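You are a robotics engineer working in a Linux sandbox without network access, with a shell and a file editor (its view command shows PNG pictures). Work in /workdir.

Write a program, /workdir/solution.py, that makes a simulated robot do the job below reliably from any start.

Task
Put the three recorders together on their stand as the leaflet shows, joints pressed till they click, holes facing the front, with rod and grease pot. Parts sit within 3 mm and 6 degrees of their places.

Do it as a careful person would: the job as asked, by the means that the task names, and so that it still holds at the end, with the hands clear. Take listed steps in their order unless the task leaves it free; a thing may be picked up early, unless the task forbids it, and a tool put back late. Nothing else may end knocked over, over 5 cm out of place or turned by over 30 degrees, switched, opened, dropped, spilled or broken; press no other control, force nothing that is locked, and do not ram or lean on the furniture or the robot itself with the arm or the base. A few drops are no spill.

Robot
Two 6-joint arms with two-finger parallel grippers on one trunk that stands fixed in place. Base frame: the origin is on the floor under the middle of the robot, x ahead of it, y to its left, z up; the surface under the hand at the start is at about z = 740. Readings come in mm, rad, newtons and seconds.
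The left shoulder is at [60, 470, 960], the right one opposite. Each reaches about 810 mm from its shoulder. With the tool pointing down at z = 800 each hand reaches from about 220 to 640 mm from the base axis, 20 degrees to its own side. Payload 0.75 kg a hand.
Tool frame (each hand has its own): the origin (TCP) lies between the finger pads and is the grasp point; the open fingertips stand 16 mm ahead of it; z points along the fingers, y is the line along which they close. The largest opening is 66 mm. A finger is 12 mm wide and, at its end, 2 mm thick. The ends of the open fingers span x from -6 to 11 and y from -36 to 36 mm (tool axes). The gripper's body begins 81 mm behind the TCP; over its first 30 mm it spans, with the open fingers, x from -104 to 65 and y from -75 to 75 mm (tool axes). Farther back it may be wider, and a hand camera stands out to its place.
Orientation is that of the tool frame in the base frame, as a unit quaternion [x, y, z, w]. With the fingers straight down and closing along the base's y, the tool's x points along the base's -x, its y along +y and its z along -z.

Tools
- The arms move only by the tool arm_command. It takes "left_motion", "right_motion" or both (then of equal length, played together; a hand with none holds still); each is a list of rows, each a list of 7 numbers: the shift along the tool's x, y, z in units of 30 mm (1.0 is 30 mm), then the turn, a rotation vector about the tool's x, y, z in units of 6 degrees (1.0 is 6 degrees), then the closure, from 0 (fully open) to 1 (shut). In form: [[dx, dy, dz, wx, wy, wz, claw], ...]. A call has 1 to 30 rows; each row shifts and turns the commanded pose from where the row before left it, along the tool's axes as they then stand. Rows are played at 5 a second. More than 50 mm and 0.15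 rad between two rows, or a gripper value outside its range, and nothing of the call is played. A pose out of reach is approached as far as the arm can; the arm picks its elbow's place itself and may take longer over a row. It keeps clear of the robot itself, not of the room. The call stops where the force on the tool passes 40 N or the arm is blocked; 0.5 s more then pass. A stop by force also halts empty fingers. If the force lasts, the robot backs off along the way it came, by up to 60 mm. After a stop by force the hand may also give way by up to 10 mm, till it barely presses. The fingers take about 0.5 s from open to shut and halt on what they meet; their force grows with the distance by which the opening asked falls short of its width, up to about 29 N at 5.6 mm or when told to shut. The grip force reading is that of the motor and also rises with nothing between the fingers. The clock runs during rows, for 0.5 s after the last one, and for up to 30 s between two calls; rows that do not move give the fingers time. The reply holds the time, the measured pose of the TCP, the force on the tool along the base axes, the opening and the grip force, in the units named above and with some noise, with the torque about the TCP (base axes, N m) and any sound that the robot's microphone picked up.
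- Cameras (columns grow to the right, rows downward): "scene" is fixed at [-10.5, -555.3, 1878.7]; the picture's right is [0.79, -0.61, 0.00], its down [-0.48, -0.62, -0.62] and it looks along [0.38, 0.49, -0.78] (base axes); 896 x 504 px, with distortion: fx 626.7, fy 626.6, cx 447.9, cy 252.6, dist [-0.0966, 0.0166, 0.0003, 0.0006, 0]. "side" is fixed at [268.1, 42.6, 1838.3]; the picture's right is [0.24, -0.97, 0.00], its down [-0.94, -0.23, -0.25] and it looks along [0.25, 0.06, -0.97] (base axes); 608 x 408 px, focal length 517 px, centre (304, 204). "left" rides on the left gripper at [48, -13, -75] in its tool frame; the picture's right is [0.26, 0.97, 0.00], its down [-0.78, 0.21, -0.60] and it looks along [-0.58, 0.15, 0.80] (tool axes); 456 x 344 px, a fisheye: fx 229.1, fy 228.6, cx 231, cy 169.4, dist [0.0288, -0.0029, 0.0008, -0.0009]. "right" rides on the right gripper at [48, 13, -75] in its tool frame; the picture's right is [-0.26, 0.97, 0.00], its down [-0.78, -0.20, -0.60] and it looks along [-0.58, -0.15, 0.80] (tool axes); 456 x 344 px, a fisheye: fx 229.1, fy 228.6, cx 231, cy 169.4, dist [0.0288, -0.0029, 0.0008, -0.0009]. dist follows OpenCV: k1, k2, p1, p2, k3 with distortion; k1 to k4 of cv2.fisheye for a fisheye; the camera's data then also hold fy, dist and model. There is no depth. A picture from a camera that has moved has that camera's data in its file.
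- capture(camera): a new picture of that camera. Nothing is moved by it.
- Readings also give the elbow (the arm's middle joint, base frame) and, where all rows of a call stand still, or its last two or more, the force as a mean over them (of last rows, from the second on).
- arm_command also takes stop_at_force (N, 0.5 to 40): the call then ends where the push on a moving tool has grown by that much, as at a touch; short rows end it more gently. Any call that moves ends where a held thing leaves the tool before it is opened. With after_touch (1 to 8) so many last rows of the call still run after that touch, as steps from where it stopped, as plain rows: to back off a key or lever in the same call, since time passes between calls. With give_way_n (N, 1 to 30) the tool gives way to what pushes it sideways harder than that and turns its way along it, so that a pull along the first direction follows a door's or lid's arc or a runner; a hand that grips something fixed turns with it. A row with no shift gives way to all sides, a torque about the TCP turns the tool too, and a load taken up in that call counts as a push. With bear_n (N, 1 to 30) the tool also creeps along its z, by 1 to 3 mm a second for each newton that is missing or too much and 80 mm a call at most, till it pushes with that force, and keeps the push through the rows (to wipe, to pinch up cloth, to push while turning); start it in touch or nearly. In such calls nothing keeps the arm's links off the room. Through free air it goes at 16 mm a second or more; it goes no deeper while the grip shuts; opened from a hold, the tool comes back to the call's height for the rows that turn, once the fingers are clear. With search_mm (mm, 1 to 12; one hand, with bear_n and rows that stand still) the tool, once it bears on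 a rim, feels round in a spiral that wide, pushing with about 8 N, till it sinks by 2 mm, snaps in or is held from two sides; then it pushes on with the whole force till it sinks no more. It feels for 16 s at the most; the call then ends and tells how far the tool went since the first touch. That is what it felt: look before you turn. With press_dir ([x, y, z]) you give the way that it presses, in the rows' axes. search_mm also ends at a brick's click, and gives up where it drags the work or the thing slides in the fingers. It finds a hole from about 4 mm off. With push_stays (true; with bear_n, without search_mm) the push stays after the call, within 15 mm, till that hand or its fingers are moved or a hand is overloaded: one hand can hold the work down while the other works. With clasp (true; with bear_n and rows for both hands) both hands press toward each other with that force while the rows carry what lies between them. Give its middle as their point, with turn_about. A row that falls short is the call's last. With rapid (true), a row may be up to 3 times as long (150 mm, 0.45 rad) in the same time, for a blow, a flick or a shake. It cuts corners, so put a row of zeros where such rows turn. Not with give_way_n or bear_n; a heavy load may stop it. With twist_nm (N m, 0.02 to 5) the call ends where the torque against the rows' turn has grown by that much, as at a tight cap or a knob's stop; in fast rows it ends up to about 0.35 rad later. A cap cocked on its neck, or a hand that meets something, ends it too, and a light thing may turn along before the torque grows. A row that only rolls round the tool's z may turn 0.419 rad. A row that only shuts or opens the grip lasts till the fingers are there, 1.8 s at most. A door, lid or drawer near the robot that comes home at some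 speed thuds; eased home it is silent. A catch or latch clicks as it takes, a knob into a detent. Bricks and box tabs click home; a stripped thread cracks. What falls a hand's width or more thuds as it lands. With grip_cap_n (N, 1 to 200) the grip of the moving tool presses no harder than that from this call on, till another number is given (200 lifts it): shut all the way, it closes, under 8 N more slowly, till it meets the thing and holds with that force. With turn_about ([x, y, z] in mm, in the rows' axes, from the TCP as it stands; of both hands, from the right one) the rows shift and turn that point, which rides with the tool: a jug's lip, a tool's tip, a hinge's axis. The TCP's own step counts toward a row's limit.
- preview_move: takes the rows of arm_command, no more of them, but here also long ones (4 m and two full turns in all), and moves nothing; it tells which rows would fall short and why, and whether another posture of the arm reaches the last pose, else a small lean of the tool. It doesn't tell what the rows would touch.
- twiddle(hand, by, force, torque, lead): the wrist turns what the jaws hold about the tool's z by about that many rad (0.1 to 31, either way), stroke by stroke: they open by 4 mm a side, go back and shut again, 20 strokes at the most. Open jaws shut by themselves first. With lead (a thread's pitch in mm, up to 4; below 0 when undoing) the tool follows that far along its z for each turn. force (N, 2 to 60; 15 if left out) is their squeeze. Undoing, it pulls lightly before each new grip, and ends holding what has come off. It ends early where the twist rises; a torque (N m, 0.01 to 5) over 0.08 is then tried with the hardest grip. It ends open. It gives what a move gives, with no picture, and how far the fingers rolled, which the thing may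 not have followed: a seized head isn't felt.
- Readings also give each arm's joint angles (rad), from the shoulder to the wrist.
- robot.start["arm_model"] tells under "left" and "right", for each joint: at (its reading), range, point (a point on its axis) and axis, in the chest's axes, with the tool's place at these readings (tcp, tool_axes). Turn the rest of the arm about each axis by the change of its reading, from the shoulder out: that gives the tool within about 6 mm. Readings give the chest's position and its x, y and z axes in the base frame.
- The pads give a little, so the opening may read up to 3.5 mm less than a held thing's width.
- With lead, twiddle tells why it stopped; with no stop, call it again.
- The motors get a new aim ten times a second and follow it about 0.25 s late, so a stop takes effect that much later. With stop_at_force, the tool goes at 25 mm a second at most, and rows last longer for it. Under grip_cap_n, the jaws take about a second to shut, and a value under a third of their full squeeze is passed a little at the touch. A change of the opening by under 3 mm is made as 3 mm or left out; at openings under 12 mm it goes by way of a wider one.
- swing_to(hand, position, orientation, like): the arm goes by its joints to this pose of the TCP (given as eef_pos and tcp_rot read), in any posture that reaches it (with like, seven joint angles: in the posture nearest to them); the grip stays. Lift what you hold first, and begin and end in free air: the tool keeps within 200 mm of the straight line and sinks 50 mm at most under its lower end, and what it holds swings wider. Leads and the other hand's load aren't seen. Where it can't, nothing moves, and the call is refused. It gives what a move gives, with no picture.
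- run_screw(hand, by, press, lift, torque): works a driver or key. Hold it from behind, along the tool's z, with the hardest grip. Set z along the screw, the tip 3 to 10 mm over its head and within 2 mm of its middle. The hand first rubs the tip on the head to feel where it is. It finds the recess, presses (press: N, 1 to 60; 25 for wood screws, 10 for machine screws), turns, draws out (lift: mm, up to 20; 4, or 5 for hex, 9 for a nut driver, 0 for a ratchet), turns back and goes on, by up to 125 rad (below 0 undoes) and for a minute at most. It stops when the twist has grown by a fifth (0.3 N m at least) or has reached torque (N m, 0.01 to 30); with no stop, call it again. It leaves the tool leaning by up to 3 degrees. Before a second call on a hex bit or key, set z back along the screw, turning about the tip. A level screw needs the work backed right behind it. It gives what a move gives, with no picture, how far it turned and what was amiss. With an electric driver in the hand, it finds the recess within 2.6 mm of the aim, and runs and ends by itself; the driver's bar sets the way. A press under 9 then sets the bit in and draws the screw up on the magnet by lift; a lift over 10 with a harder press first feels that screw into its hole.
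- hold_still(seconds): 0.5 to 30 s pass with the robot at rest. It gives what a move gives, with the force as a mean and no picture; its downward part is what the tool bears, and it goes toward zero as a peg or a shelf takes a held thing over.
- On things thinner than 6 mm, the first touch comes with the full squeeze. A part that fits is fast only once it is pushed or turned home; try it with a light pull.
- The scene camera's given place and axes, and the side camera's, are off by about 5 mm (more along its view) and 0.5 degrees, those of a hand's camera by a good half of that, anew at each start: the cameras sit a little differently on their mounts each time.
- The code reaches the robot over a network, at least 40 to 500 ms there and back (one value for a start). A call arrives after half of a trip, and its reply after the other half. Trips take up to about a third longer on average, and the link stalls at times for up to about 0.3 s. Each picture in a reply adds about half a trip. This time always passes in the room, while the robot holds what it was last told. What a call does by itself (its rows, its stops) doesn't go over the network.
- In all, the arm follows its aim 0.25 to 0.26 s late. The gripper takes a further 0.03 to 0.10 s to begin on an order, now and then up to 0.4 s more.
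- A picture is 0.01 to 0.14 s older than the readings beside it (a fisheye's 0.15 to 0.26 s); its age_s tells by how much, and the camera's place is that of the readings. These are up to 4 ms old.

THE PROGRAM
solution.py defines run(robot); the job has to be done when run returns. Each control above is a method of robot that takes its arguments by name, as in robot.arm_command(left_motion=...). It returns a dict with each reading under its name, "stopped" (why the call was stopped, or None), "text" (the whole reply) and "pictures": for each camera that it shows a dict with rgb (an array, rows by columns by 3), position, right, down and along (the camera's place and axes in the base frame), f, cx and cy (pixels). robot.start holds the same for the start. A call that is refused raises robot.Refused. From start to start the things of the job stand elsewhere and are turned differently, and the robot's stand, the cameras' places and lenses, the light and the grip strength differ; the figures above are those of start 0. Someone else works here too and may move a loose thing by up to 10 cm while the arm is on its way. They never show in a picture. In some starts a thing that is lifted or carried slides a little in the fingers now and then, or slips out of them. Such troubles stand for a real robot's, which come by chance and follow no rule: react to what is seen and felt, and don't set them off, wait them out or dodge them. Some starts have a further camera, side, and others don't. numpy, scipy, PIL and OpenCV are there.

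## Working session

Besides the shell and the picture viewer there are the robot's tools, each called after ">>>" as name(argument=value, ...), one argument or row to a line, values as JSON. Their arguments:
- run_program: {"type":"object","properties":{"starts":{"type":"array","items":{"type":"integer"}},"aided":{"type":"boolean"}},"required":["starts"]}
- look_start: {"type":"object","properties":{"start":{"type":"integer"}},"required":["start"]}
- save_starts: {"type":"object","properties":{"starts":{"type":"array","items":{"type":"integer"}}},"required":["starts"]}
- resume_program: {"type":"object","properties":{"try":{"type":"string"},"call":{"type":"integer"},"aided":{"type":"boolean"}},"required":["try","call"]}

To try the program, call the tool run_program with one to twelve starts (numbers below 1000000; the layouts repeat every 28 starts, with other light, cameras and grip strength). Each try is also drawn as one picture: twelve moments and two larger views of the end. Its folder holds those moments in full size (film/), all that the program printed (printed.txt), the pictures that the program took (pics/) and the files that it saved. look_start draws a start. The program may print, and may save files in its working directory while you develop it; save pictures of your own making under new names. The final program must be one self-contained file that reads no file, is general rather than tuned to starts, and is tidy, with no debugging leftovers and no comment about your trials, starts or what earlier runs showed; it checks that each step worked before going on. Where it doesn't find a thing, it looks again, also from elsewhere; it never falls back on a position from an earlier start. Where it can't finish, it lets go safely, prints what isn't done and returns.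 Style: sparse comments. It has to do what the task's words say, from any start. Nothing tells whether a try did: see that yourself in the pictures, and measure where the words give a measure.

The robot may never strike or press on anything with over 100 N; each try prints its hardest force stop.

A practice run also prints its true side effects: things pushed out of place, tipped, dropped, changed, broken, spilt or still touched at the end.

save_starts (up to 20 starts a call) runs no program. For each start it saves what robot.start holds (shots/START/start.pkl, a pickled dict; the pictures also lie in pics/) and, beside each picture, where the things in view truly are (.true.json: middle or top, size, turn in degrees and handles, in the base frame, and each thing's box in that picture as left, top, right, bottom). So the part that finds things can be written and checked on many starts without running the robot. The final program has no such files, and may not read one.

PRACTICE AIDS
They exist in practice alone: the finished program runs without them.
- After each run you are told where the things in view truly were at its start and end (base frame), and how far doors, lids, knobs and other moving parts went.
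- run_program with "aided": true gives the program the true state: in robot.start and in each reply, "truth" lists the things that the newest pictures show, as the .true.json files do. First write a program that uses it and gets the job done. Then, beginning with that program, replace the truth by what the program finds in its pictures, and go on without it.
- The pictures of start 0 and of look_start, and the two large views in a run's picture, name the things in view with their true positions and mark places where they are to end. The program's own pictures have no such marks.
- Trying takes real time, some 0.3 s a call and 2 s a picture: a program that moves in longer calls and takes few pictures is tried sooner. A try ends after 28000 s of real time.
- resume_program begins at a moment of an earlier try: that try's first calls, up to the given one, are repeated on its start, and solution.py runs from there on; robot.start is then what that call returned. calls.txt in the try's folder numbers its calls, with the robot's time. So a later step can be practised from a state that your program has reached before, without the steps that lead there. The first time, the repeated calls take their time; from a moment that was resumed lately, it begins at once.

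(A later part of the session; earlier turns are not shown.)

View /workdir/runs/036_start94/film.png

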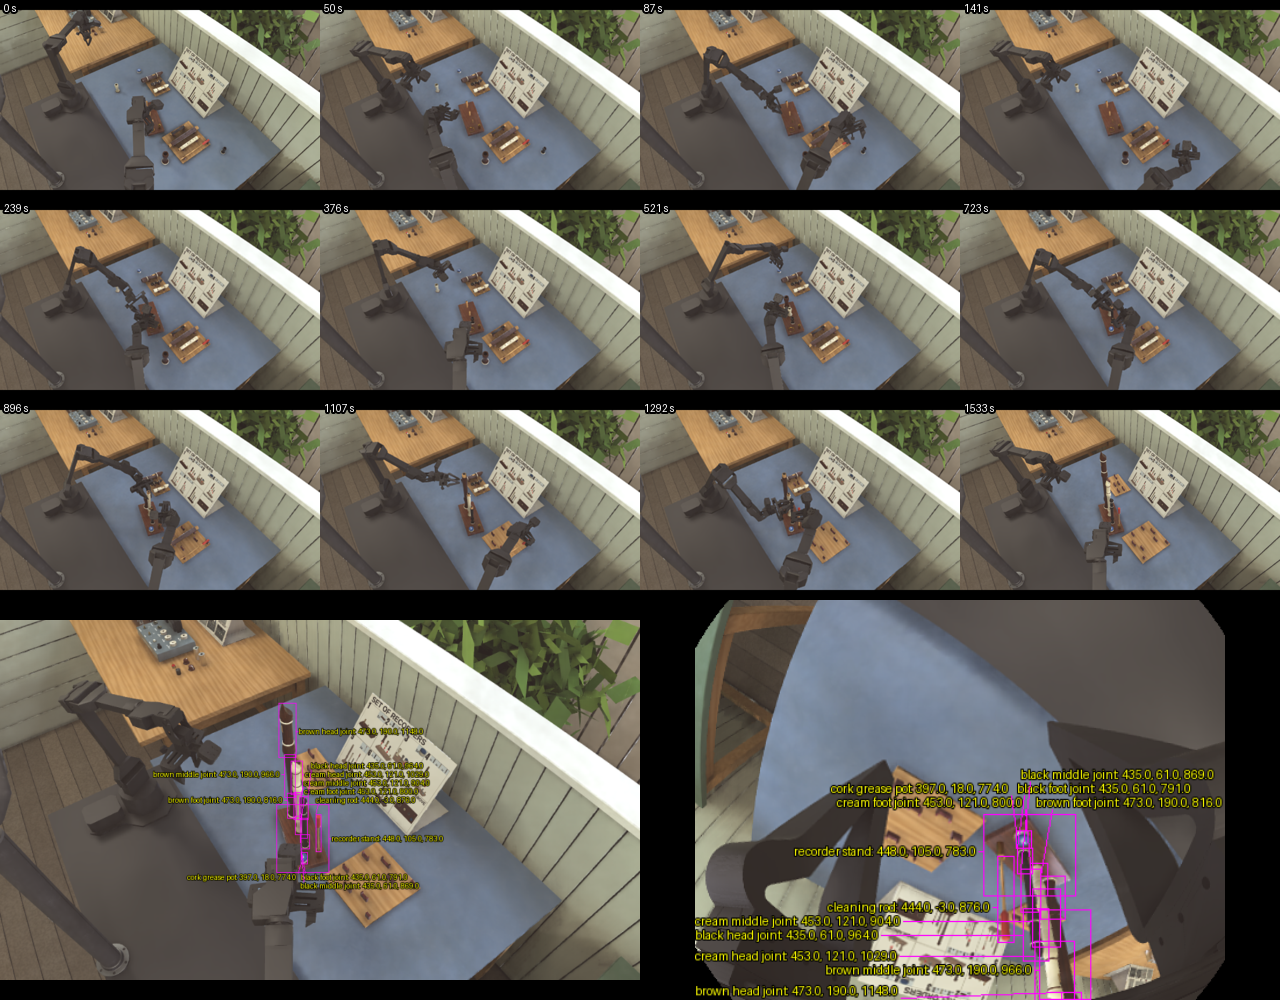

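```bash
cd /workdir; sed -n 620,910p solution.py
```

```text
FINGERS = {side: finger_shape(side) for side in (1, -1)}
PALM = [box((-32, 32), (-76, 76), (-113, -80), "robot"), box((-32, 32), (-34, 34), (-225, -113), "robot"),
        box((-116, -32), (-28, 28), (-155, -92), "robot"), box((32, 66), (-28, 28), (-108, -76), "robot")]
UPPER_ARM, FOREARM = [tube(65, -60, 330)], [tube(45, -40, 330)]
PLATFORM = [box((-400, 235), (-700, 700), (500, 840), "robot")]
TURRET = [tube(110, -150, 20)]

# Balls (x, y, z, radius) that fill a finger, from its tip back, and the rest of the hand.
FINGER_BALLS = np.array([(x, 1.4 + 14 * t, 15 - 73 * t, 1.8 + 9 * t) for t in (0, 0.09, 0.2) for x in (-0.7 - 16 * t, 9.2 + 4 * t)]
                        + [(x, y, 15 - 73 * t, 4) for t in (0.33, 0.48, 0.63) for x in (1.5 - 24 * t, 7 + 14 * t) for y in (3.3 + 6 * t, 28 * t)]
                        + [(x, y, z, 7) for z, x in ((-45, -15.5), (-59, -20)) for y in (12, 1 - 0.38 * z)]
                        + [(19.5, 16, -48, 14), (-14, 18, -73, 14), (10, 18, -73, 14)])
PALM_BALLS = np.array([(x, y, -97, 18) for x in (-12, 12) for y in range(-60, 61, 24)]
                      + [(50, -13, -84, 17), (50, 13, -84, 17), (-90, 0, -122, 29), (-55, 0, -125, 24),
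                         (0, 0, -135, 36), (0, 0, -168, 36), (0, 0, -200, 42)], float)
FOREARM_BALLS = np.array([(0, 0, z, 38) for z in range(50, 300, 45)] + [(0, 0, 0, 55)], float)


# ---------------------------------------------------------------- what the robot believes

def spread(shifts, turns):
    """Standard deviations of a pose, from mm and degrees."""
    return np.r_[np.broadcast_to(shifts, 3), np.broadcast_to(turns, 3) * DEG]


OFFSETS = np.array([1.0, 0.4, 0.4, 2.5, 2.0, 1.5]) * DEG
BASE = spread((5, 4, 2), (0.3, 0.3, 0.01))
PLAY = spread(0.35, 0.08)
MISFIT = np.diag(np.r_[spread(0.15, 0.1), 0.4] ** 2)


class Node:
    """A thing or a camera, posed in its parent (the room if there is none). Its error is six numbers of the state."""

    size = 6

    def __init__(self, name, solids=()):
        self.name, self.solids = name, solids
        self.colour, self.kind = name.split()[0], name.split()[-1]
        self.parent, self.local, self.at = None, None, None
        if solids:
            corners = np.concatenate([s.corners for s in solids])
            self.centre = (corners.min(0) + corners.max(0)) / 2
            self.reach = np.linalg.norm(corners - self.centre, axis=1).max()
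            self.length, self.radius = corners[:, 2].max(), corners[:, 0].max()
            self.stands = self.kind not in ("middle", "head", "rod")
            self.last, self.fallen, self.doubted = None, False, False
            self.belief, self.misses, self.home = None, 0, None

    @property
    def pose(self):
        return self.local if self.parent is None else self.parent.pose @ self.local

    @property
    def middle(self):
        return apply(self.pose, self.centre)

    @property
    def known(self):
        return self.local is not None and (self.parent is None or self.parent.known)

    def within(self, other):
        return self is other or self.parent is not None and self.parent.within(other)

    def relative(self, ancestor):
        return np.eye(4) if self is ancestor else self.parent.relative(ancestor) @ self.local

    def jacobian(self, n):
        J = np.zeros((6, n)) if self.parent is None else self.parent.jacobian(n)
        J[:, self.at] = adjoint(self.pose)
        return J

    def nudge(self, x):
        self.local = self.local @ twist(x)


class Arm(Node):
    """An arm's readings, corrected by joint offsets, the place of its base and some play."""

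    size = 18

    def __init__(self, start, hand):
        super().__init__(hand)
        self.chain, self.nominal = Chain(start, hand), Chain(start, hand)
        self.play, self.trim = np.zeros(6), np.eye(4)
        self.load, self.span, self.closure = None, 0.0, 0.0
        self.lean, self.trail, self.balked = np.zeros(6), [], 0
        self.note(start)

    def note(self, reply):
        self.q = np.array(reply[self.name + "_joint angles"])[JOINTS]
        self.gap = reply[self.name + "_finger_gap"]
        self.read = pose(Rotation.from_quat(reply[self.name + "_tcp_rot"]).as_matrix(), reply[self.name + "_eef_pos"])
        self.refresh()

    def refresh(self):
        self.local = self.chain.forward(self.q) @ inv(self.nominal.forward(self.q)) @ self.read @ self.trim @ twist(self.play)

    def jacobian(self, n):
        J = np.zeros((6, n))
        J[:, self.at] = np.c_[self.chain.jacobian(self.q, np.zeros(3)), adjoint(self.chain.base), adjoint(self.local)]
        return J

    def nudge(self, x):
        self.chain.offset = self.chain.offset + x[:6]
        self.chain.base = self.chain.base @ twist(x[6:12])
        self.play = self.play + x[12:]
        self.refresh()

    def scene(self, q=None):
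        upper, fore, _, tool = self.chain.links(self.q if q is None else q)
        tool = self.local if q is None else tool
        fingers = [(solids, tool @ shift(y=side * self.gap / 2)) for side, solids in FINGERS.items()]
        return fingers + [(PALM, tool), (FOREARM, fore), (UPPER_ARM, upper)]


class World:
    """A Kalman filter over the calibration of arms and cameras and the poses of all things."""

    def __init__(self, start):
        self.arms = {hand: Arm(start, hand) for hand in HANDS}
        self.cameras = {name: Node(name) for name in start["pictures"]}
        self.things = {name: Node(name, solids) for name, solids in shapes().items()}
        self.nodes = [*self.arms.values(), *self.cameras.values(), *self.things.values()]
        self.n = 0
        for node in self.nodes:
            node.at = slice(self.n, self.n + node.size)
            self.n += node.size
        self.P = np.zeros((self.n, self.n))
        self.mounts = {}
        for arm in self.arms.values():
            self.P[arm.at, arm.at] = np.diag(np.r_[OFFSETS, BASE, PLAY] ** 2)
        for name, camera in self.cameras.items():
            C = picture_pose(start["pictures"][name])
            if name in HANDS:
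                self.mounts[name] = inv(self.arms[name].read) @ C
                self.put(camera, self.arms[name], self.mounts[name], spread(3, 0.4))
            else:
                self.put(camera, None, C, spread((5, 5, 9), 0.5))
        for rest, (_, cradled) in RESTS.items():
            for name, (x, y, *_) in cradled.items():
                lying = pose(spin(0, -np.pi / 2), (x, y - self.things[name].length / 2, CRADLE_Z))
                self.put(self.things[name], self.things[rest], lying, spread((0.3, 0.3, 0.7), (0.2, 0.2, 1)))

    def put(self, node, parent, local, doubt):
        """Forget where node was. doubt is a covariance or standard deviations in its own axes."""
        node.parent, node.local = parent, local
        self.P[node.at] = self.P[:, node.at] = 0
        self.loosen(node, doubt)

    def loosen(self, node, doubt):
        self.P[node.at, node.at] += np.diag(doubt ** 2) if doubt.ndim == 1 else doubt

    def hand_on(self, node, parent):
        """Give node another parent where it stands."""
        F = np.eye(self.n)
        F[node.at] = adjoint(inv(node.pose)) @ (node.jacobian(self.n) - (parent.jacobian(self.n) if parent else 0))
        self.P = F @ self.P @ F.T
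        node.parent, node.local = parent, inv(parent.pose) @ node.pose if parent else node.pose

    def reframe(self, thing, roll):
        """Turn a round thing's own axes; the thing stays as it is."""
        A = adjoint(turn(2, -roll))
        thing.local = thing.local @ turn(2, roll)
        self.P[thing.at] = A @ self.P[thing.at]
        self.P[:, thing.at] = self.P[:, thing.at] @ A.T

    def learn_roll(self, thing, camera, roll, noise):
        h = (adjoint(inv(thing.pose)) @ (thing.jacobian(self.n) - camera.jacobian(self.n)))[5]
        if roll ** 2 > 6 * (h @ self.P @ h + noise ** 2):
            self.loosen(thing, np.r_[np.zeros(5), roll])
        gain = self.P @ h / (h @ self.P @ h + noise ** 2)
        self.P -= np.outer(gain, h @ self.P)
        self.nudge(gain * roll)

    def doubt(self, node, other, T):
        """Covariance of the motion of node against other, about and along the pose T."""
        A = adjoint(inv(T)) @ (node.jacobian(self.n) - other.jacobian(self.n))
        return A @ self.P @ A.T

    def note(self, reply):
        for arm in self.arms.values():
            before = arm.read
            arm.note(reply)
            step = np.abs(gap_between(before, arm.read) * (1, 1, 1, 150, 150, 150)).max()
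            kept = np.exp(-step / 150)
            play = slice(arm.at.stop - 6, arm.at.stop)
            self.P[play] *= kept
            self.P[:, play] *= kept
            self.P[play, play] += np.diag((1 - kept ** 2) * PLAY ** 2)
            arm.play = arm.play * kept
            arm.refresh()

    def view(self, camera, picture):
        view = View(camera, picture)
        if camera in HANDS:
            arm = self.arms[camera]
            # A picture's pose is finer than the arm's own reading.
            arm.trim = inv(arm.read) @ view.read @ inv(self.mounts[camera])
            arm.refresh()
        return view

    def nudge(self, x):
        for node in self.nodes:
            if node.local is not None:
                node.nudge(x[node.at])

    def placed(self):
        return [thing for thing in self.things.values() if thing.known]

    def scene(self, camera=None, without=None):
        scene = [(thing.solids, thing.pose) for thing in self.placed() if not thing.within(without)]
        scene.append((PLATFORM, np.eye(4)))
        for hand, arm in self.arms.items():
            scene += arm.scene()[:2 if hand == camera else None]
        return scene

    def leverage(self, view, C, camera, edges, things):
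        """For each thing: its edges, how they move with it (or swell), and how it moves with the state."""
        pull = np.einsum("ni,nij->nj", edges.normals, edges.motion(view, C))
        for k in np.unique(edges.owner):
            i = np.flatnonzero(edges.owner == k)
            middle = things[k].middle
            J = np.c_[pull[i], np.cross(edges.points[i] - middle, pull[i]), edges.outward[i]]
            A = adjoint(pose(p=-middle)) @ (things[k].jacobian(self.n) - camera.jacobian(self.n))
            yield things[k], i, J, A

    def align(self, view, wanted):
        """Pull the state onto the edges in a picture, coarse to fine."""
        things, camera = self.placed(), self.cameras[view.camera]
        total, information, support, width = np.zeros(self.n), np.zeros((self.n, self.n)), {}, None
        while width != 1.0:
            C = camera.pose
            edges = Edges(view, C, self.scene(view.camera), [k for k, t in enumerate(things) if t in wanted], 4.0)
            groups = [g for g in self.leverage(view, C, camera, edges, things) if len(g[1]) >= 5]
            if not groups:
                break
            gates = [np.sqrt(((J[:, :6] @ (A @ self.P @ A.T)) * J[:, :6]).sum(1)) for _, _, J, A in groups]
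            widest = np.clip(1.3 * max(np.percentile(gate, 80) for gate in gates), 1.7, 22)
            width = widest if width is None else max(0.68 * width, 1.0)
            gates = [np.clip(1.3 * gate, 1.7, widest) * width / widest for gate in gates]
            shifts, likeness = edges.peaks(view, int(2.5 * width) + 2)
            x = np.zeros(self.n)
            for _ in range(3):
                information, pull = np.zeros((self.n, self.n)), np.zeros(self.n)
                for (thing, i, J, A), gate in zip(groups, gates):
                    gate = np.maximum(gate, 1.0)
                    near = likeness[i] * np.exp(-0.5 * ((shifts[i] - (J[:, :6] @ (A @ x))[:, None]) / gate[:, None]) ** 2)
                    mass = near.sum(1)
                    weighted = J.T * (mass / (mass + 0.1) / gate ** 2)
                    H = weighted @ J
                    damp = np.linalg.inv(np.eye(7) + H @ MISFIT)
                    information += A.T @ (damp @ H)[:6, :6] @ A
                    pull += A.T @ (damp @ weighted @ ((near * shifts[i]).sum(1) / (mass + 1e-9)))[:6]
                    support[thing] = (len(i), (mass > 0.25).mean())
                x = np.linalg.solve(np.eye(self.n) + self.P @ information, self.P @ pull - total)
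            self.nudge(x)
            total += x
        return total, information, support

    def rehearse(self, view, thing):
        """A thing's edge points in a picture and the share of them that is borne out, without learning from it."""
        states = [(node, dict(vars(node))) for node in self.nodes + [arm.chain for arm in self.arms.values()]]
        support = self.align(view, {thing})[2]
        for node, state in states:
            vars(node).update(state)
        return support.get(thing, (0, 0))

    def fit(self, view, wanted=None, enough=0.35):
        """Learn from a picture. Returns for each thing in view how many edge points it has and what share was seen."""
        wanted, report = set(wanted or self.placed()), {}
        while True:
            total, information, support = self.align(view, wanted)
            report.update(support)
            absent = {thing for thing, (_, share) in support.items() if share < enough}
            if not absent:
                P = np.linalg.solve(np.eye(self.n) + self.P @ information, self.P)
                self.P = (P + P.T) / 2
                return report
            self.nudge(-total)
            wanted -= absent


# ---------------------------------------------------------------- finding things on the table

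CONTRAST = (tones(PALETTE) - tones(PALETTE[PAINT["table"]])) * np.float32([0.85, 0.75, 0.75])
LEEWAY = np.float32([0.26, 0.11, 0.06]) + np.float32([0.1, 0.2, 0.25]) * np.abs(CONTRAST)
LEEWAY[PAINT["table"]] = 0.24, 0.055, 0.04
```

```bash
cd /workdir; sed -n 1240,1620p solution.py
```

```text
FRICTION = np.array([0.12, 0.2, 0.1, 0.1, 0.1, 0.1]) * DEG
GIVE = np.array([0.3, 0.2, 0.22, 0.7, 0.7, 0.7]) * DEG


class Trouble(Exception):
    """A step did not work."""


class NoWay(Trouble):
    """No clear way was found."""


def straight(A, B, step=4.0):
    """Poses along the straight way from A to B."""
    D = gap_between(A, B)
    n = int(max(np.linalg.norm(D[:3]), 150 * np.linalg.norm(D[3:])) / step) + 1
    return np.array([A @ twist(D * k / n) for k in range(n + 1)])


def unloaded(arm, q):
    """The aim that holds the arm's own weight at q."""
    return q - SAG * arm.nominal.weight(q)


def friction(arm, q):
    """How far a joint's aim has to lead before the joint turns."""
    return FRICTION + 0.08 * DEG * np.abs(arm.nominal.weight(q))


class Driver:
    """Sends rows that allow for the arms' sag and friction, and keeps the world up to date."""

    def __init__(self, robot):
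        self.robot = robot
        self.world = World(robot.start)
        self.rng = np.random.default_rng(0)
        self.reply, self.heard = robot.start, []

    def call(self, name, **arguments):
        try:
            self.reply = getattr(self.robot, name)(**arguments)
        except self.robot.Refused as refusal:
            raise Trouble(f"{name} was refused: {refusal}")
        self.world.note(self.reply)
        if self.reply.get("heard"):
            self.heard.append(self.reply["heard"])
        return self.reply

    def check_grip(self, arm):
        thing = arm.load
        if thing is not None and arm.closure == 1 and arm.gap < 0.4 * arm.span:
            self.world.hand_on(thing, None)
            arm.load, thing.last, thing.local, thing.fallen = None, thing.middle, None, True
            raise Trouble(f"the {thing.name} slipped out of the {arm.name} hand")

    def capture(self, camera):
        return self.world.view(camera, self.robot.capture(camera=camera)["pictures"][camera])

    def conclude(self, arm, aim):
        """Take stock after a move. Returns why it was stopped, if it was."""
        stopped = self.reply["stopped"] or ("out of reach" if "out of reach" in self.reply["text"] else None)
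        arm.lean = (arm.q if stopped else aim) - unloaded(arm, arm.q)
        for each in self.world.arms.values():
            self.check_grip(each)
        return stopped

    def send(self, arm, aims, **options):
        """One call that takes the motors' aim through aims."""
        poses = arm.nominal.forward(np.array([unloaded(arm, arm.q) + arm.lean, *aims]))
        rows = []
        for A, B in zip(poses, poses[1:]):
            step = gap_between(A, B)
            n = int(max(np.linalg.norm(step[:3]) / 49, np.linalg.norm(step[3:]) / 0.147)) + 1
            way = [A @ twist(step * k / n) for k in range(n + 1)]
            rows += [[*(gap_between(a, b) / spread(30, 6)), arm.closure] for a, b in zip(way, way[1:])]
        self.call("arm_command", **{arm.name + "_motion": rows}, **options)
        return self.conclude(arm, aims[-1])

    def play(self, arm, postures, swing=False):
        """Move through free air, leaning on each joint's friction in the direction that it turns."""
        before, lean, aims = arm.q, arm.lean, []
        for a, b in zip([before, *postures], postures):
            limit = friction(arm, b)
            lean = np.clip(lean + limit * (b - a) / (0.06 * DEG), -limit, limit)
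            aims.append(unloaded(arm, b) + lean)
        if swing:
            T, like = arm.nominal.forward(aims[-1]), np.insert(aims[-1], 2, 0)
            self.call("swing_to", hand=arm.name, position=list(T[:3, 3]), orientation=list(Rotation.from_matrix(T[:3, :3]).as_quat()), like=list(like))
            stopped = self.conclude(arm, aims[-1])
        else:
            stopped = self.send(arm, aims)
        slid = ((arm.q - before) * lean > 0.2 * DEG * limit) & (not stopped)
        arm.lean = np.where(slid, lean, np.clip(arm.lean, -limit, limit))
        for q in postures[:np.abs(np.array(postures) - arm.q).max(1).argmin() + 1]:
            if not arm.trail or np.abs(q - arm.trail[0]) @ REACHES > 30:
                arm.trail = [q, *arm.trail[:150]]
        return stopped

    def bear(self, arm, T, more):
        """In contact: steer towards the pose T and push down by so many newtons more."""
        torque = arm.chain.jacobian(arm.q, arm.pose[:3, 3])[2] * more / 1000
        aim = unloaded(arm, arm.q) + arm.lean
        step = self.postures(arm, T[None])[1] - arm.q - GIVE * torque
        return self.send(arm, [aim + step / 2] + [aim + step] * 3)

    def relax(self, arm):
        aim = unloaded(arm, arm.q)
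        self.send(arm, [aim + arm.lean * share for share in np.linspace(1, 0, int(np.abs(arm.lean).max() / DEG) + 3)[1:]])

    def follow(self, arm, path, pace=1.0):
        """Run along a chain of postures. Rows can't pass a straight wrist: that stretch is swung by the joints."""
        path = np.concatenate([np.linspace(a, b, int(np.abs(b - a).max() / 0.03) + 2)[1:] for a, b in zip(path, path[1:])])
        bent = np.flatnonzero(np.abs(path[:, 4]) > WRIST_BEND - 0.03)
        cuts = [b for a, b in zip(bent, bent[1:]) if path[a, 4] * path[b, 4] < 0]
        for k, piece in enumerate(np.split(path, cuts)):
            if k < len(cuts):
                piece = piece[:np.flatnonzero(np.abs(piece[:, 4]) > WRIST_BEND - 0.03)[-1] + 1]
            stopped = k and self.play(arm, piece[:1], swing=True) or self.run_along(arm, piece, pace)
            if stopped:
                return stopped
        return None

    def run_along(self, arm, path, pace):
        """Play close postures as rows, easing in and out. pace 1 is about 170 mm a second."""
        path = np.r_[[arm.q], path]
        poses = arm.nominal.forward(path)
        steps = np.array([gap_between(A, B) for A, B in zip(poses, poses[1:])])
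        effort = np.max([np.linalg.norm(steps[:, :3], axis=1) / 34, np.linalg.norm(steps[:, 3:], axis=1) / 0.11,
                         np.abs(np.diff(path, axis=0)).max(1) / 0.2], 0)
        way = np.r_[0, np.cumsum(effort + 1e-9)] / pace
        n = int(way[-1] + 2.5)
        speed = np.minimum(np.minimum(np.arange(n) + 1, n - np.arange(n)), 2.5)
        times = np.cumsum(speed) / speed.sum() * way[-1]
        postures = np.array([np.interp(times, way, joint) for joint in path.T]).T
        for chunk in np.array_split(postures, (n - 1) // 27 + 1):
            stopped = self.play(arm, chunk)
            if stopped:
                return stopped
            if np.abs(arm.q - chunk[-1]).max() > 0.3:
                return "off the planned way"
        return None

    def postures(self, arm, poses):
        """Postures along poses, on from the present one; small errors of the model cancel."""
        poses = poses @ inv(arm.pose) @ arm.chain.forward(arm.q)
        path = [arm.q]
        for T in poses:
            path.append(arm.chain.nearest(T, path[-1]))
        if arm.chain.slack(np.array(path)).min() < 0 or np.abs(np.diff(path, axis=0)).max() > 0.8:
            raise Trouble(f"the {arm.name} hand can't follow a straight line there")
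        return path

    def glide(self, arm, T, pace=0.5):
        return self.follow(arm, self.postures(arm, straight(arm.pose, T)), pace)

    def settle(self, arm, T, point=(0, 0, 0), within=0.7, tries=7):
        """Correct until point (in the tool) is where the tool pose T puts it."""
        for k in range(tries + 1):
            off = np.linalg.norm(apply(arm.pose, point) - apply(T, point)) + 20 * np.linalg.norm(gap_between(arm.pose, T)[3:])
            if off < within + 0.25 * k or k == tries:
                return off
            if self.play(arm, self.postures(arm, straight(arm.pose, T, 12)[1:])[1:]):
                raise Trouble(f"the {arm.name} hand met something")

    def way_to(self, arm, goal):
        """A clear way to a posture, or None. Rows can't bend a stretched elbow, so the joints do that first."""
        if arm.q[2] < ELBOW_BEND:
            _, _, wrist, tool = arm.chain.links(arm.q)
            inward = unit(arm.chain.base[:3, 3] - wrist[:3, 3])
            self.play(arm, arm.chain.nearest(moved(tool, 6 * inward), arm.q)[None], swing=True)
        return Room(self.world, arm).route(arm.q, goal, self.rng, arm.trail)

    def travel(self, arm, goal, path=None):
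        """Go to a posture by a clear way."""
        for _ in range(3):
            path = path or self.way_to(arm, goal)
            if path is None:
                break
            stopped, path = self.follow(arm, path), None
            if not stopped:
                arm.balked = 0
                return
        arm.balked += 1
        if arm.balked > 15:
            raise RuntimeError(f"the {arm.name} arm is boxed in")
        raise NoWay(f"no clear way for the {arm.name} arm")

    def grip(self, arm, gap, **options):
        arm.closure = float(np.clip(1 - gap / OPENING, 0, 1))
        self.call("arm_command", **{arm.name + "_motion": [[0] * 6 + [arm.closure]] * 3}, **options)


# ---------------------------------------------------------------- choosing grasps and viewpoints

BACK_OFF = 45.0
PAD_X = 3.0


def short_of(value, enough, span):
    return np.maximum(enough - value, 0) / span


def girth(thing, height):
    """Width of a turned thing under a pad at this height."""
    return 2 * thing.solids[0].radius(height + np.linspace(-5, 5, 5)).max()


class Grasps:
    """Tool poses in a thing's own axes, each with a cost and the opening to approach it with."""

    def __init__(self, thing, spots=None):
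        kind, L = thing.kind, thing.length
        across = (-45, -30, -15, 0, 15, 30, 45)
        if spots:
            holds = [(height, t, 0, cost + (t / 30) ** 2) for height, cost in spots for t in across]
        elif kind == "foot":
            holds = [(0.43 * L, t, 0, 0.0) for t in (-30, -15, 0, 15, 30, 45, 60)]
            holds += [(0.86 * L, t, 0, 1.0 - t / 150) for t in (0, 15, 30, 45, 60, 75, 90)]
        elif kind == "pot":
            holds = [(17.5, t, 10, 1.0 - t / 90) for t in (30, 38, 45, 52, 60, 68, 75, 82, 90)]
        else:
            spots = {"middle": np.arange(0.2, 0.81, 0.1), "head": (0.12, 0.36, 0.5, 0.6, 0.79), "rod": (0.5, 0.68, 0.82, 0.93)}[kind]
            best = {"middle": 0.5, "head": 0.45, "rod": 0.82}[kind]
            holds = [(s * L, t, 0, abs(s - best) * L / 40 + 2 * (s < 0.15) + (t / 40) ** 2) for s in spots for t in across]
            if kind == "head":
                holds += [(0.5 * L, t, 5, 0.6 + (t / 40) ** 2) for t in across[1:-1]] + [(0.79 * L, t, 0, 3.0) for t in (65, 90)]
        found, first = [], 0.0
        if thing.fallen and abs(thing.pose[2, 2]) < 0.7:
            first = np.arctan2(thing.pose[2, 1], thing.pose[2, 0])
            holds += [(height, 0, back, cost + back / 4) for height, t, _, cost in holds if t == 30 for back in (7, 11.5)]
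        for height, tilt, back, cost in holds:
            for around in first + np.arange(24) * 15 * DEG:
                out = heading(around) * np.cos(tilt * DEG) + EZ * np.sin(tilt * DEG)
                for side in (1, -1):
                    G = tool_pose(EZ * height, -out, side * np.cross(heading(around + np.pi / 2), out))
                    found.append((G @ shift(-PAD_X, 0, -back), cost, height, tilt))
        self.poses, self.cost, self.height, self.tilt = (np.array(column) for column in zip(*found))
        girths = [girth(thing, h) for h in set(self.height)]
        self.pinch, self.opening = min(girths) - 2, max(girths) + 13

    def any_way_round(self, cost):
        return np.broadcast_to(cost.reshape(-1, 24, 2).min(1, keepdims=True), (len(cost) // 48, 24, 2)).ravel()


def rate(chain, stations):
    """Cost and postures for a hand that goes through stations [(poses, room, least clearance)] in straight lines."""
    q = np.array([chain.inverse(T) for T, _, _ in stations])
    bend, slack, elbow = np.abs(q[..., 4]).min(0), chain.slack(q).min(0), q[..., 2].min(0)
    ok = (slack > 0.1) & (bend > 0.22) & (elbow > 0.42) & (np.abs(np.diff(q, axis=0)).max((0, -1), initial=0) < 0.9)
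    cost = np.where(ok, 3 * short_of(slack, 0.35, 0.25) + 2 * short_of(bend, 0.55, 0.3) + 3 * short_of(elbow, 1.0, 0.45)
                    + 4 * short_of(elbow, 0.6, 0.18) + 0.15 * np.abs(q[0, ..., 3]) + 0.05 * np.abs(q[0, ..., 5]), np.inf)
    tight = np.zeros(cost.shape)
    for postures, (_, room, least) in zip(q, stations):
        ok = np.isfinite(tight + cost)
        spare = room.clear(postures[ok]) - least
        tight[ok] = np.maximum(tight[ok], np.where(spare < -2.5, np.inf, 4 * short_of(spare, 8, 8) ** 2 + short_of(spare, 2, 0.7)))
    cost = cost + tight
    pick = cost.argmin(0)
    return cost.min(0), q[:, pick, np.arange(len(pick))]


def berths(world, arm, thing, place, grasps, rise=45, G=None):
    """Rate a thing's grasps (or the tool poses G) at place. The stations are: backed off, open, shut, and raised with it."""
    G = grasps.poses if G is None else G
    T = place @ G
    shut, ajar, wide = (Room(world, arm, gap, skip=[thing], alone=True) for gap in (grasps.pinch, grasps.opening, OPENING))
    cost, q = rate(arm.chain, [(T @ shift(z=-BACK_OFF), wide, 4), (T, ajar, 1), (T, shut, 0.5), (moved(T, EZ * rise), shut, 5)])
    own = clearance(G, PALM_BALLS, [(thing.solids, np.eye(4))], floor=False)
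    return np.where(own > 6, cost, np.inf), q


def apart(first, second, opening):
    """Clearance between two hands that hold one thing by these grasps, while either comes or goes."""
    balls = hand_balls(opening)
    hand = [(solids, shift(y=side * (opening / 2 + d))) for side, solids in FINGERS.items() for d in (0, -8)] + [(PALM, np.eye(4))]
    least = clearance(inv(first) @ second, balls, hand, floor=False)
    for a, b in ((first, second), (second, first)):
        for back in (15, BACK_OFF):
            ok = least > 0
            least[ok] = np.minimum(least[ok], clearance((inv(a) @ b)[ok] @ shift(z=-back), balls, hand, floor=False))
    return least


def crowding(first, second, opening):
    spare = apart(first, second, opening)
    return np.where(spare > 1, 5 * short_of(spare, 10, 8) ** 2, np.inf)


def meeting(world, thing, grasps, rng):
    """Where two hands (poses in its axes, by name) can both get at thing: the cost, and their postures there and backed off."""
    left, right = grasps["left"], grasps["right"]
    across = unit(right[:3, 2] - left[:3, 2])
    frame = tool_pose((left[:3, 3] + right[:3, 3]) / 2, right[:3, 2] + left[:3, 2] + 1e-3 * left[:3, 0], across)
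    frame = frame @ inv(tool_pose((0, 0, 0), EX, EY))
    n = 700
    where = rng.uniform((300, -90, 900), (520, 130, 1180), (n, 3))
    pitch = np.where(rng.random(n) < 0.7, rng.normal(0.7, 0.6, n), rng.uniform(-np.pi, np.pi, n))
    place = pose(spin(2, rng.normal(0, 0.3, n)) @ spin(0, rng.normal(0, 0.3, n)) @ spin(1, pitch), where) @ inv(frame)
    cost, postures = (where[:, 2] - 900) / 120, {}
    for hand, arm in world.arms.items():
        T = place @ grasps[hand]
        room = Room(world, arm, OPENING, skip=[thing], alone=True, held=(thing, inv(grasps[hand])))
        extra, postures[hand] = rate(arm.chain, [(T, room, 25), (T @ shift(z=-BACK_OFF - 10), room, 22)])
        cost = cost + extra
    for k in np.argsort(cost)[:10]:
        if np.isfinite(cost[k]):
            _, fore, _, _ = world.arms["left"].chain.links(postures["left"][0, k])
            if clearance(fore[None], FOREARM_BALLS, world.arms["right"].scene(postures["right"][0, k]))[0] > 20:
                return cost[k], {hand: q[:, k] for hand, q in postures.items()}
    return np.inf, None


def viewpoints(world, arm, point, distances, elevations, least, rng, n=900, azimuths=(-np.pi, np.pi), above=(14, 14), aside=0):
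    """Postures from which the arm's camera sees point so many degrees above and aside of the picture's middle.
    Returns their costs, the postures and the camera's poses."""
    rise = rng.uniform(*elevations, n) * DEG
    distance = rng.uniform(*distances, n)
    facing = spin(2, rng.uniform(*azimuths, n)) @ spin(1, -np.pi / 2 - rise) @ spin(2, rng.uniform(-np.pi, np.pi, n))
    C = pose(facing, point - facing[:, :, 2] * distance[:, None]) @ turn(0, -rng.uniform(*above, n) * DEG)
    C = C @ turn(1, rng.uniform(-aside, aside, n) * DEG)
    room = Room(world, arm, OPENING if arm.load is None else None, alone=all(a.load is None for a in world.arms.values()))
    cost, q = rate(arm.chain, [(C @ inv(world.cameras[arm.name].local), room, least)])
    ok = np.isfinite(cost)
    return cost[ok], q[0, ok], C[ok]


def in_sight(world, arm, q, points, slack):
    """Which of the points nothing hides from the arm's camera at posture q, short of slack before them."""
    eye = apply(arm.chain.forward(q), world.cameras[arm.name].local[:3, 3])
    scene = [(t.solids, t.pose) for t in world.placed() if not t.within(arm)] + arm.scene(q)[:2]
    scene += [part for other in world.arms.values() if other is not arm and other.load for part in other.scene()]
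    return cast(scene, eye, unit(points - eye))[0] > np.linalg.norm(points - eye, axis=1) - slack


def mark_points(thing, roll):
    """Six points round each of a joint's marks, if it is turned by roll."""
    heights, halves, _ = zip(*marks(thing.colour, thing.kind))
    wide, tall = (0.5, 1.0) if thing.kind == "head" else (0.4, 1.8)
    rims = [np.add(heights, np.multiply(halves, side)) for side in (-tall, tall)]
    return np.concatenate([np.outer(thing.solids[0].radius(z), heading(roll + a - np.pi / 2)) + np.outer(z, EZ)
                           for a in (-wide, 0, wide) for z in rims])


def hidden(world, arm, thing, G):
    """For grasps of a head: whether the hand hides its window both from its own camera and from the front."""
    (z, half, _), = marks(thing.colour, "head")
    C, r = world.cameras[arm.name].local, girth(thing, z) / 2
    fingers = [(solids, shift(y=side * (r - 1.5))) for side, solids in FINGERS.items()]
    sight = apply(inv(G), mark_points(thing, 0)) - C[:3, 3]
    far, rays = np.linalg.norm(sight, axis=-1), unit(sight)
    seen = (cast(fingers, C[:3, 3], rays.reshape(-1, 3))[0].reshape(far.shape) > far - 2) & (rays @ C[:3, 1] > -0.58)
    x, y, _ = apply(G, C[:3, 3]).T
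    ahead = np.array([(0, -r - 12, z, half), (0, -r - 25, z, half + 6), (0, -65, z, 20), (0, -110, z, 55)])
    return ~(seen.all(1) & (np.abs(np.arctan2(x, -y)) < 0.5)) & (clearance(inv(G), ahead, fingers + [(PALM, np.eye(4))], floor=False) < 0)


def turnings(world, arm, parts, part, grasps, by):
    """Rate the grasps by which the arm can turn part, and with it all parts, about its axis."""
    shut, ajar, wide = (Room(world, arm, gap, skip=parts, alone=True) for gap in (grasps.pinch, grasps.opening, OPENING))
    T = [part.pose @ turn(2, a) @ grasps.poses for a in np.linspace(0, by, int(abs(by) / 0.4) + 2)]
    back = shift(z=-BACK_OFF)
    cost, q = rate(arm.chain, [(T[0] @ back, wide, 4), (T[0], ajar, 2), *[(each, shut, 2) for each in T],
                               (T[-1], ajar, 2), (T[-1] @ back, wide, 4)])
    own = clearance(T[0], PALM_BALLS, [(t.solids, t.pose) for t in parts], floor=False)
    beside = clearance(T[0], finger_balls(grasps.opening), [(t.solids, t.pose) for t in parts if t is not part], floor=False)
    return np.where((own > 6) & (beside > 2), cost + grasps.cost, np.inf), q[0]


# ---------------------------------------------------------------- looking

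BOARDS = ("leaflet", "long rest", "short rest", "stand")
LYING = pose(spin(0, -np.pi / 2))
ANY_ROLL = np.full(len(ROLLS), 1 / len(ROLLS))
SPOTS = ((480, 500), (480, -300), (480, 100), (380, 330), (380, -130), (620, 480), (620, -280), (400, 650), (400, -470), (650, 100))


def reading_distance(thing):
    return 125 if thing.kind == "head" else 125 * SCALES[thing.colour][0] + 25


class Watch(Driver):
```

```bash
cd /workdir; sed -n 1620,1952p solution.py
```

```text
class Watch(Driver):
    """Finds the things and keeps track of them."""

    def __init__(self, robot):
        super().__init__(robot)
        self.things, self.arms = self.world.things, self.world.arms
        self.stand = self.things["stand"]
        self.fixed = sorted(set(self.world.cameras) - set(HANDS))
        self.view = None

    def other(self, arm):
        return next(a for a in self.arms.values() if a is not arm)

    def free_arms(self):
        return [arm for arm in self.arms.values() if arm.load is None]

    def built(self, colour):
        return [thing for thing in self.things.values() if thing.colour == colour and thing.within(self.stand)]

    def missing(self):
        return [t for t in sorted(self.things.values(), key=lambda t: -t.reach) if t.local is None]

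    def park(self, arm):
        side = np.sign(arm.chain.base[1, 3])
        goal = arm.nominal.inverse(tool_pose((190, side * 250, 1090), -EZ, -heading(-side * 0.9)))[0]
        if np.abs(arm.q - goal).max() > 0.15:
            self.travel(arm, goal)

    def go(self, arm, goal):
        """Travel, after getting the other arm out of the way if need be."""
        other, path = self.other(arm), None
        if other.load is None:
            direct = np.linspace(arm.q, goal, 12)
            if (Room(self.world, arm).clear(direct) < np.minimum(30, Room(self.world, arm, alone=True).clear(direct)))[1:].any():
                self.park(other)
            path = self.way_to(arm, goal)
            if path is None:
                self.park(other)
        self.travel(arm, goal, path)

    def peek(self, views):
        """Look from the first of these (arm, posture) that there is a way to. Returns its arm."""
        for arm, q in views[:3]:
            try:
                self.go(arm, q)
            except NoWay:
                continue
            self.look(arm.name)
            return arm
        return None

    def candidates(self, survey, area):
        """Likely poses of a thing on the table, each with its score and doubt."""
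        thing, found = survey.thing, []
        yaws = np.arange(-120, -59, 10) if thing.name == "leaflet" else np.arange(0, 360, 15)
        ways = [(np.eye(4), yaws if thing.name in BOARDS else [0], spread((6, 6, 0.05), (0.02, 0.02, 3)))] if thing.stands else []
        if thing.fallen:
            ways += [(shift(0, -thing.length / 2, z) @ LYING, yaws, spread((6, 6, 2), (8, 0.1, 5))) for z in (0.9 * thing.radius, CRADLE_Z)]
        for resting, yaws, doubt in ways:
            A = adjoint(inv(resting))
            for score, (x, y, yaw) in survey.search(resting, np.array(yaws) * DEG, area):
                T = flat(x, y, TABLE_Z, yaw) @ resting
                raised = np.r_[unit(apply(inv(T), survey.eye) - thing.centre), 0, 0, 0] * 12 * thing.fallen
                found.append((score, T, A @ np.diag(doubt ** 2) @ A.T + np.outer(raised, raised)))
        found.sort(key=lambda f: -f[0])
        return [f for f in found[:3] if f[0] > max(0.15, found[0][0] - 0.15)]

    def locate(self, view, thing, area=None):
        """Search a picture for a thing on the table, and put it there if its edges bear that out."""
        world, survey = self.world, Survey(self.world, view, thing)
        area = area or (((720, 960), (-150, 450)) if thing.name == "leaflet" else ((270, 800), (-540, 740)))
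        found = self.candidates(survey, area)
        if found and thing.local is None:
            thing.last = found[0][1][:3, 3]
        if view.camera in self.fixed and thing.name not in BOARDS and not thing.known:
            return False
        if thing is self.stand:
            found = [(score, T @ turn(2, a), doubt) for score, T, doubt in found[:2] for a in (0, np.pi)]
        before = thing.parent, thing.local, world.P.copy()
        rating, least = (survey.rating(thing.pose), np.prod(world.rehearse(view, thing))) if thing.known else (-1, 0)
        best = None
        for score, T, doubt in found:
            world.put(thing, None, T, doubt)
            count, share = world.rehearse(view, thing)
            enough = 0.7 if thing.name == "leaflet" else 0.9
            if score > rating + 0.15 and score + share > enough and share >= 0.35 and count >= 12 and count * share > least:
                best, least = (T, doubt), count * share
        thing.parent, thing.local, world.P = before
        if best is None:
            return False
        world.put(thing, None, *best)
        world.fit(view, {t for t in world.placed() if t.within(thing)})
        thing.doubted = False
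        if thing.colour in SCALES:
            thing.belief = ANY_ROLL
        return True

    def face_round(self, view):
        """The stand's board looks the same from both ends: let its pegs decide."""
        borne = []
        for _ in range(2):
            self.stand.local = self.stand.local @ turn(2, np.pi)
            borne.append(self.world.rehearse(view, self.stand))
        if np.prod(borne[0]) > np.prod(borne[1]) + 6 and borne[0][1] > 0.5:
            self.world.put(self.stand, None, self.stand.local @ turn(2, np.pi), spread((4, 4, 0.05), (0.02, 0.02, 2)))
            self.world.fit(view, {self.stand})

    def look(self, camera):
        """Take a picture and learn from it."""
        self.view = view = self.capture(camera)
        held = {arm.load: arm.load.local for arm in self.arms.values() if arm.load is not None}
        report = self.world.fit(view)
        for thing, (count, share) in list(report.items()):
            if share >= 0.35 and count >= 25:
                thing.doubted = False
            elif count >= 25 and thing.known and thing.name != "leaflet" and (thing is self.stand or not thing.within(self.stand)):
                report[thing] = self.refit(view, thing)
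                if report[thing][1] < 0.35 and not any(thing.within(arm) for arm in self.arms.values()):
                    self.recheck(view, thing, share)
        for thing, before in held.items():
            slide = np.abs(gap_between(inv(before), inv(thing.local)) / spread(1, 1)).max()
            self.world.loosen(thing, spread(0, (0, 0, 0.5 * max(slide - 2.5, 0))))
        for thing, (count, share) in report.items():
            if share >= 0.35 and count >= 12 and thing.known and camera in HANDS and thing.colour in SCALES:
                self.read_marks(view, thing)

    def refit(self, view, thing):
        """A thing's edges weren't found: see whether it has slid a little."""
        before = self.world.P.copy()
        if thing.parent in self.arms.values():
            self.unsettle(thing, 5)
        else:
            self.world.loosen(thing, spread((2.5, 2.5, 0), (0, 0, 1)) if thing.pose[2, 2] > 0.9 else spread((0.7, 0.7, 3), 0.5))
        count, share = self.world.fit(view, {thing}, 0.55).get(thing, (0, 0))
        if share < 0.55:
            self.world.P = before
        return count, share * (share >= 0.55)

    def recheck(self, view, thing, share):
        """A loose thing's edges weren't found nearby either: see whether it has been moved."""
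        rating = Survey(self.world, view, thing).rating(thing.pose)
        x, y, _ = thing.middle
        if thing.parent is None and rating < 0.35:
            thing.doubted |= rating < 0.1 and share < 0.22
            self.locate(view, thing, ((x - 125, x + 125), (y - 125, y + 125)))
        elif rating < -0.3 and not thing.parent.doubted:
            thing.doubted = True

    def unsettle(self, thing, by, roll=2.0):
        """Allow for a held thing having slid in the fingers."""
        A = adjoint(inv(thing.local))
        self.world.loosen(thing, A @ np.diag((by * spread((1.0, 0.2, 1.0), (0.4, 1.2, 0.4))) ** 2) @ A.T)
        self.world.loosen(thing, spread(0, (0, 0, roll * by)))

    def read_marks(self, view, thing):
        """Learn from a joint's holes which way it faces. thing.belief holds the odds until they are first found."""
        camera = self.world.cameras[view.camera]
        likeness, pixels = match_marks(view, camera.pose, self.world.scene(view.camera), thing)
        evidence = np.clip(25 * (likeness - 0.5), -3 * np.minimum(pixels / 180, 1) ** 2, 12) * np.minimum(pixels / 100, 1)
        if thing.belief is None and thing.within(self.stand) and evidence[np.abs(ROLLS) < 25 * DEG].max() < -1:
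            thing.misses += 1
            if thing.misses > 1 and len(self.built(thing.colour)) == 1:
                thing.belief = ANY_ROLL
            elif thing.misses > 1 and thing.kind != "foot":
                self.world.loosen(self.things[thing.colour + " foot"], spread(0, (0, 0, 20)))
        if thing.belief is None:
            width = np.sqrt(self.world.doubt(thing, camera, thing.pose)[5, 5]) + 1.5 * DEG
            odds = np.exp(evidence) * (np.exp(-0.5 * (ROLLS / width) ** 2) + 0.03 * np.exp(-np.abs(ROLLS) / (6 * DEG)))
        else:
            odds = thing.belief = thing.belief * np.exp(evidence) / (thing.belief @ np.exp(evidence))
        around = (odds.argmax() + np.arange(-3, 4)) % len(ROLLS)
        k = around[likeness[around].argmax()]
        beside = [k - 1, k, (k + 1) % len(ROLLS)]
        a, b, c = likeness[beside]
        if evidence[k] < 3 or odds[around].sum() < 0.95 * odds.sum() or pixels[beside].min() < 0.5 * pixels[k] or b < max(a, c):
            return
        roll = ROLLS[k] + (a - c) / (a - 2 * b + c - 1e-9) * DEG
        if thing.belief is not None:
            self.world.reframe(thing, roll)
            self.world.loosen(thing, spread(0, (0, 0, 10)))
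            thing.belief, roll = None, 0.0
        thing.misses = 0
        x, y, _ = apply(inv(thing.pose), camera.pose[:3, 3])
        z, across = np.mean([mark[0] for mark in marks(thing.colour, thing.kind)]), unit(np.array((-y, x)))
        sideways = across @ self.world.doubt(thing, camera, thing.pose @ shift(z=z))[:2, :2] @ across
        variance = 0.5 + 225 / pixels[k] + max(sideways - 0.15 ** 2, 0) / (thing.solids[0].radius(z) * DEG) ** 2
        if thing.kind == "head":
            variance += 400 / pixels[k] + (np.arctan2(x, -y) / (20 * DEG)) ** 2 + (10 * max(0.9 - b, 0)) ** 2
        self.world.learn_roll(thing, camera, roll, np.sqrt(variance) * DEG)

    def sights(self, thing, belief, scope):
        """Close views of an upright joint, best first, given the odds of its rolls: (gain, arm, posture, roll that faces it)."""
        near, views = reading_distance(thing), []
        sides = yaw_of(thing.pose) - np.pi / 2 + np.array((-scope, scope))
        for arm in self.free_arms():
            point = apply(thing.pose, EZ * self.rng.choice([z for z, _, _ in marks(thing.colour, thing.kind)[-3:]]))
            cost, q, C = viewpoints(self.world, arm, point, (0.75 * near, 1.55 * near), (0, 50), 12, self.rng, 6000, sides, (-15, 30), 42)
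            x, y, z = apply(inv(thing.pose), C[:, :3, 3] - point + thing.pose[:3, 3]).T
            side, distance = np.arctan2(x, -y), np.linalg.norm((x, y, z), axis=0)
            covered = belief / (1 + (wrap(ROLLS - side[:, None]) / ((28 if thing.kind == "head" else 36) * DEG)) ** 4)
            sharp = np.minimum(near / distance, 1.15) ** 2 * np.hypot(x, y) / distance / (1 + 0.03 * cost + 0.03 * np.abs(q - arm.q).max(1))
            for k in np.argsort(-covered.sum(1) * sharp)[:40]:
                roll = side[k] + covered[k] @ wrap(ROLLS - side[k]) / covered[k].sum()
                shown = in_sight(self.world, arm, q[k], apply(thing.pose, mark_points(thing, roll)), 5).reshape(6, -1).all(0).mean()
                views.append((covered[k].sum() * sharp[k] * np.sqrt(shown), arm, q[k], side[k]))
        return sorted(views, key=lambda view: -view[0])

    def face(self, thing):
        """Look closely at the side of an upright joint where its holes most likely are. False if no such view is to be had."""
        views = self.sights(thing, np.abs(ROLLS) < DEG, 0.9) if thing.belief is None else self.sights(thing, thing.belief, np.pi)
        least = 0.07 if thing.belief is not None else 0.35 if thing.parent in self.arms.values() or thing.kind == "foot" else 0.12
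        arm = self.peek([(arm, q) for gain, arm, q, _ in views if gain > least])
        return arm is not None

    def show(self, thing):
        """Hold a joint up to the other hand's camera, in free air, to see which way it faces."""
        holder, n = thing.parent, 500
        arm, held = self.other(holder), inv(thing.local)
        scene = [(solids, inv(thing.pose) @ T) for solids, T in holder.scene()[:3]] + [(thing.solids, np.eye(4))]
        for _ in range(4):
            points = mark_points(thing, 0)
            side, rise, around, distance = self.rng.uniform((-0.8, -0.8, -np.pi, 0.8), (0.8, 0.8, np.pi, 1.4), (n, 4)).T
            facing = spin(2, side - np.pi / 2) @ spin(1, -np.pi / 2 - rise) @ spin(2, around)
            eyes = points[:, 2].mean() * EZ - facing[:, :, 2] * distance[:, None] * reading_distance(thing)
            G = pose(facing, eyes) @ turn(0, -12 * DEG) @ inv(self.world.cameras[arm.name].local)
            gain = (clearance(G, hand_balls(OPENING), scene, floor=False) > 15) * np.cos(side) * np.cos(rise) / distance ** 2
            for k in np.flatnonzero(gain):
                gain[k] *= (cast(scene, eyes[k], unit(points - eyes[k]))[0] > np.linalg.norm(points - eyes[k], axis=1) - 5).reshape(6, -1).all(0).mean()
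            for k in np.argsort(-gain)[:8]:
                q = meeting(self.world, thing, {holder.name: held, arm.name: G[k]}, self.rng)[1] if gain[k] else None
                if q:
                    self.go(holder, q[holder.name][0])
                    self.go(arm, q[arm.name][0])
                    self.unsettle(thing, 0.7)
                    self.look(holder.name)
                    self.look(arm.name)
                    break
            self.gauge(thing, 1.4 * DEG)
            if self.roll_doubt(thing) < 1.7 * DEG:
                break

    def roll_doubt(self, thing):
        return np.inf if thing.belief is not None else np.sqrt(self.world.doubt(thing, self.stand, thing.pose)[5, 5])

    def gauge(self, thing, within):
        """Look until it is known which way a joint faces; failing that, take the likeliest way."""
        for k in range(7):
            if not thing.known or self.roll_doubt(thing) < within or k >= 3 and thing.belief is None or not self.face(thing):
                break
        if thing.known and thing.belief is not None:
            k = np.argmax(1 / (1 + (wrap(ROLLS - ROLLS[:, None]) / (40 * DEG)) ** 2) @ thing.belief)
            self.world.reframe(thing, ROLLS[k])
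            thing.belief = np.roll(thing.belief, len(ROLLS) // 2 - k)

    def scan(self, things):
        for thing in things:
            if thing.local is None:
                self.locate(self.view, thing)

    def overlook(self, point):
        """Look down on a point of the table with a hand's camera. Returns whether that could be done."""
        for arm in sorted(self.arms.values(), key=lambda a: np.linalg.norm(a.chain.base[:3, 3] - point) + 1e3 * (a.load is not None)):
            cost, q, _ = viewpoints(self.world, arm, np.r_[point[:2], TABLE_Z], (250, 380), (45, 88), 32, self.rng, 600, above=(14, 22))
            if self.peek([(arm, q[k]) for k in np.argsort(cost + 0.4 * np.abs(q - arm.q).max(1) + self.rng.uniform(0, 1, len(q)))]):
                return True
        return False

    def find(self, things):
        """Look for things until all are found: where a picture last hinted at them, and all over the table."""
        for k, spot in enumerate(SPOTS * 2):
            lost = [t for t in things if t.local is None]
            if not lost:
                return
            if k % len(SPOTS) == 0 and any(t.last is None or k for t in lost):
                for camera in self.fixed:
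                    self.look(camera)
                    self.scan(lost)
            for thing in lost:
                if thing.local is None and thing.last is not None:
                    hint, thing.last = thing.last, None
                    if self.overlook(hint):
                        self.scan(lost)
            if any(t.local is None for t in lost) and self.overlook(np.r_[spot, TABLE_Z]):
                self.scan(lost)
        lost = [t.name for t in things if t.local is None]
        if lost:
            raise Trouble("not found: " + ", ".join(lost))

    def review(self):
        """Make sure of every thing that is missing or that a picture has cast doubt on."""
        for thing in sorted(self.world.placed(), key=lambda t: -t.reach):
            for _ in range(2):
                if thing.doubted and thing.known:
                    self.overlook(thing.middle)
            if thing.doubted and thing.known:
                thing.last, thing.fallen = thing.middle, thing.name not in BOARDS
                thing.parent, thing.local, thing.doubted = None, None, False
        self.find(self.missing())

    def calibrate(self, arm, boards, distances, elevations):
        """Look at the boards from the postures that tell most about the arm's errors."""
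        world, camera = self.world, self.world.cameras[arm.name]
        for thing in boards:
            cost, q, C = viewpoints(world, arm, thing.middle, distances, elevations, 32, self.rng, 400)
            gain = []
            for posture, eye in zip(q, C):
                J = np.zeros((6, world.n))
                J[:, arm.at.start:arm.at.start + 12] = np.c_[arm.chain.jacobian(posture, np.zeros(3)), adjoint(arm.chain.base)]
                J[:, camera.at] = adjoint(eye)
                A = adjoint(pose(p=-thing.middle)) @ (J - thing.jacobian(world.n)) / spread(0.5, 0.15)[:, None]
                gain.append(np.linalg.slogdet(np.eye(6) + A @ world.P @ A.T)[1])
            if self.peek([(arm, q[k]) for k in np.argsort(cost - gain + 0.4 * np.abs(q - arm.q).max(1))]) and thing is self.stand:
                self.face_round(self.view)

    def survey(self):
        for arm in self.arms.values():
            self.park(arm)
        for camera in self.fixed:
            self.look(camera)
            self.scan(self.missing())
        self.find([self.things[name] for name in BOARDS])
        rests = {arm: self.things["short rest" if hand == "left" else "long rest"] for hand, arm in self.arms.items()}
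        for arm, rest in rests.items():
            self.calibrate(arm, [rest, self.stand], (270, 330), (55, 88))
        self.review()
        for arm, rest in rests.items():
            self.calibrate(arm, [rest, self.stand, self.stand], (180, 260), (35, 88))


# ---------------------------------------------------------------- the job

SIZES = ("black", "cream", "brown")
JOINED = ("middle", "head")
```

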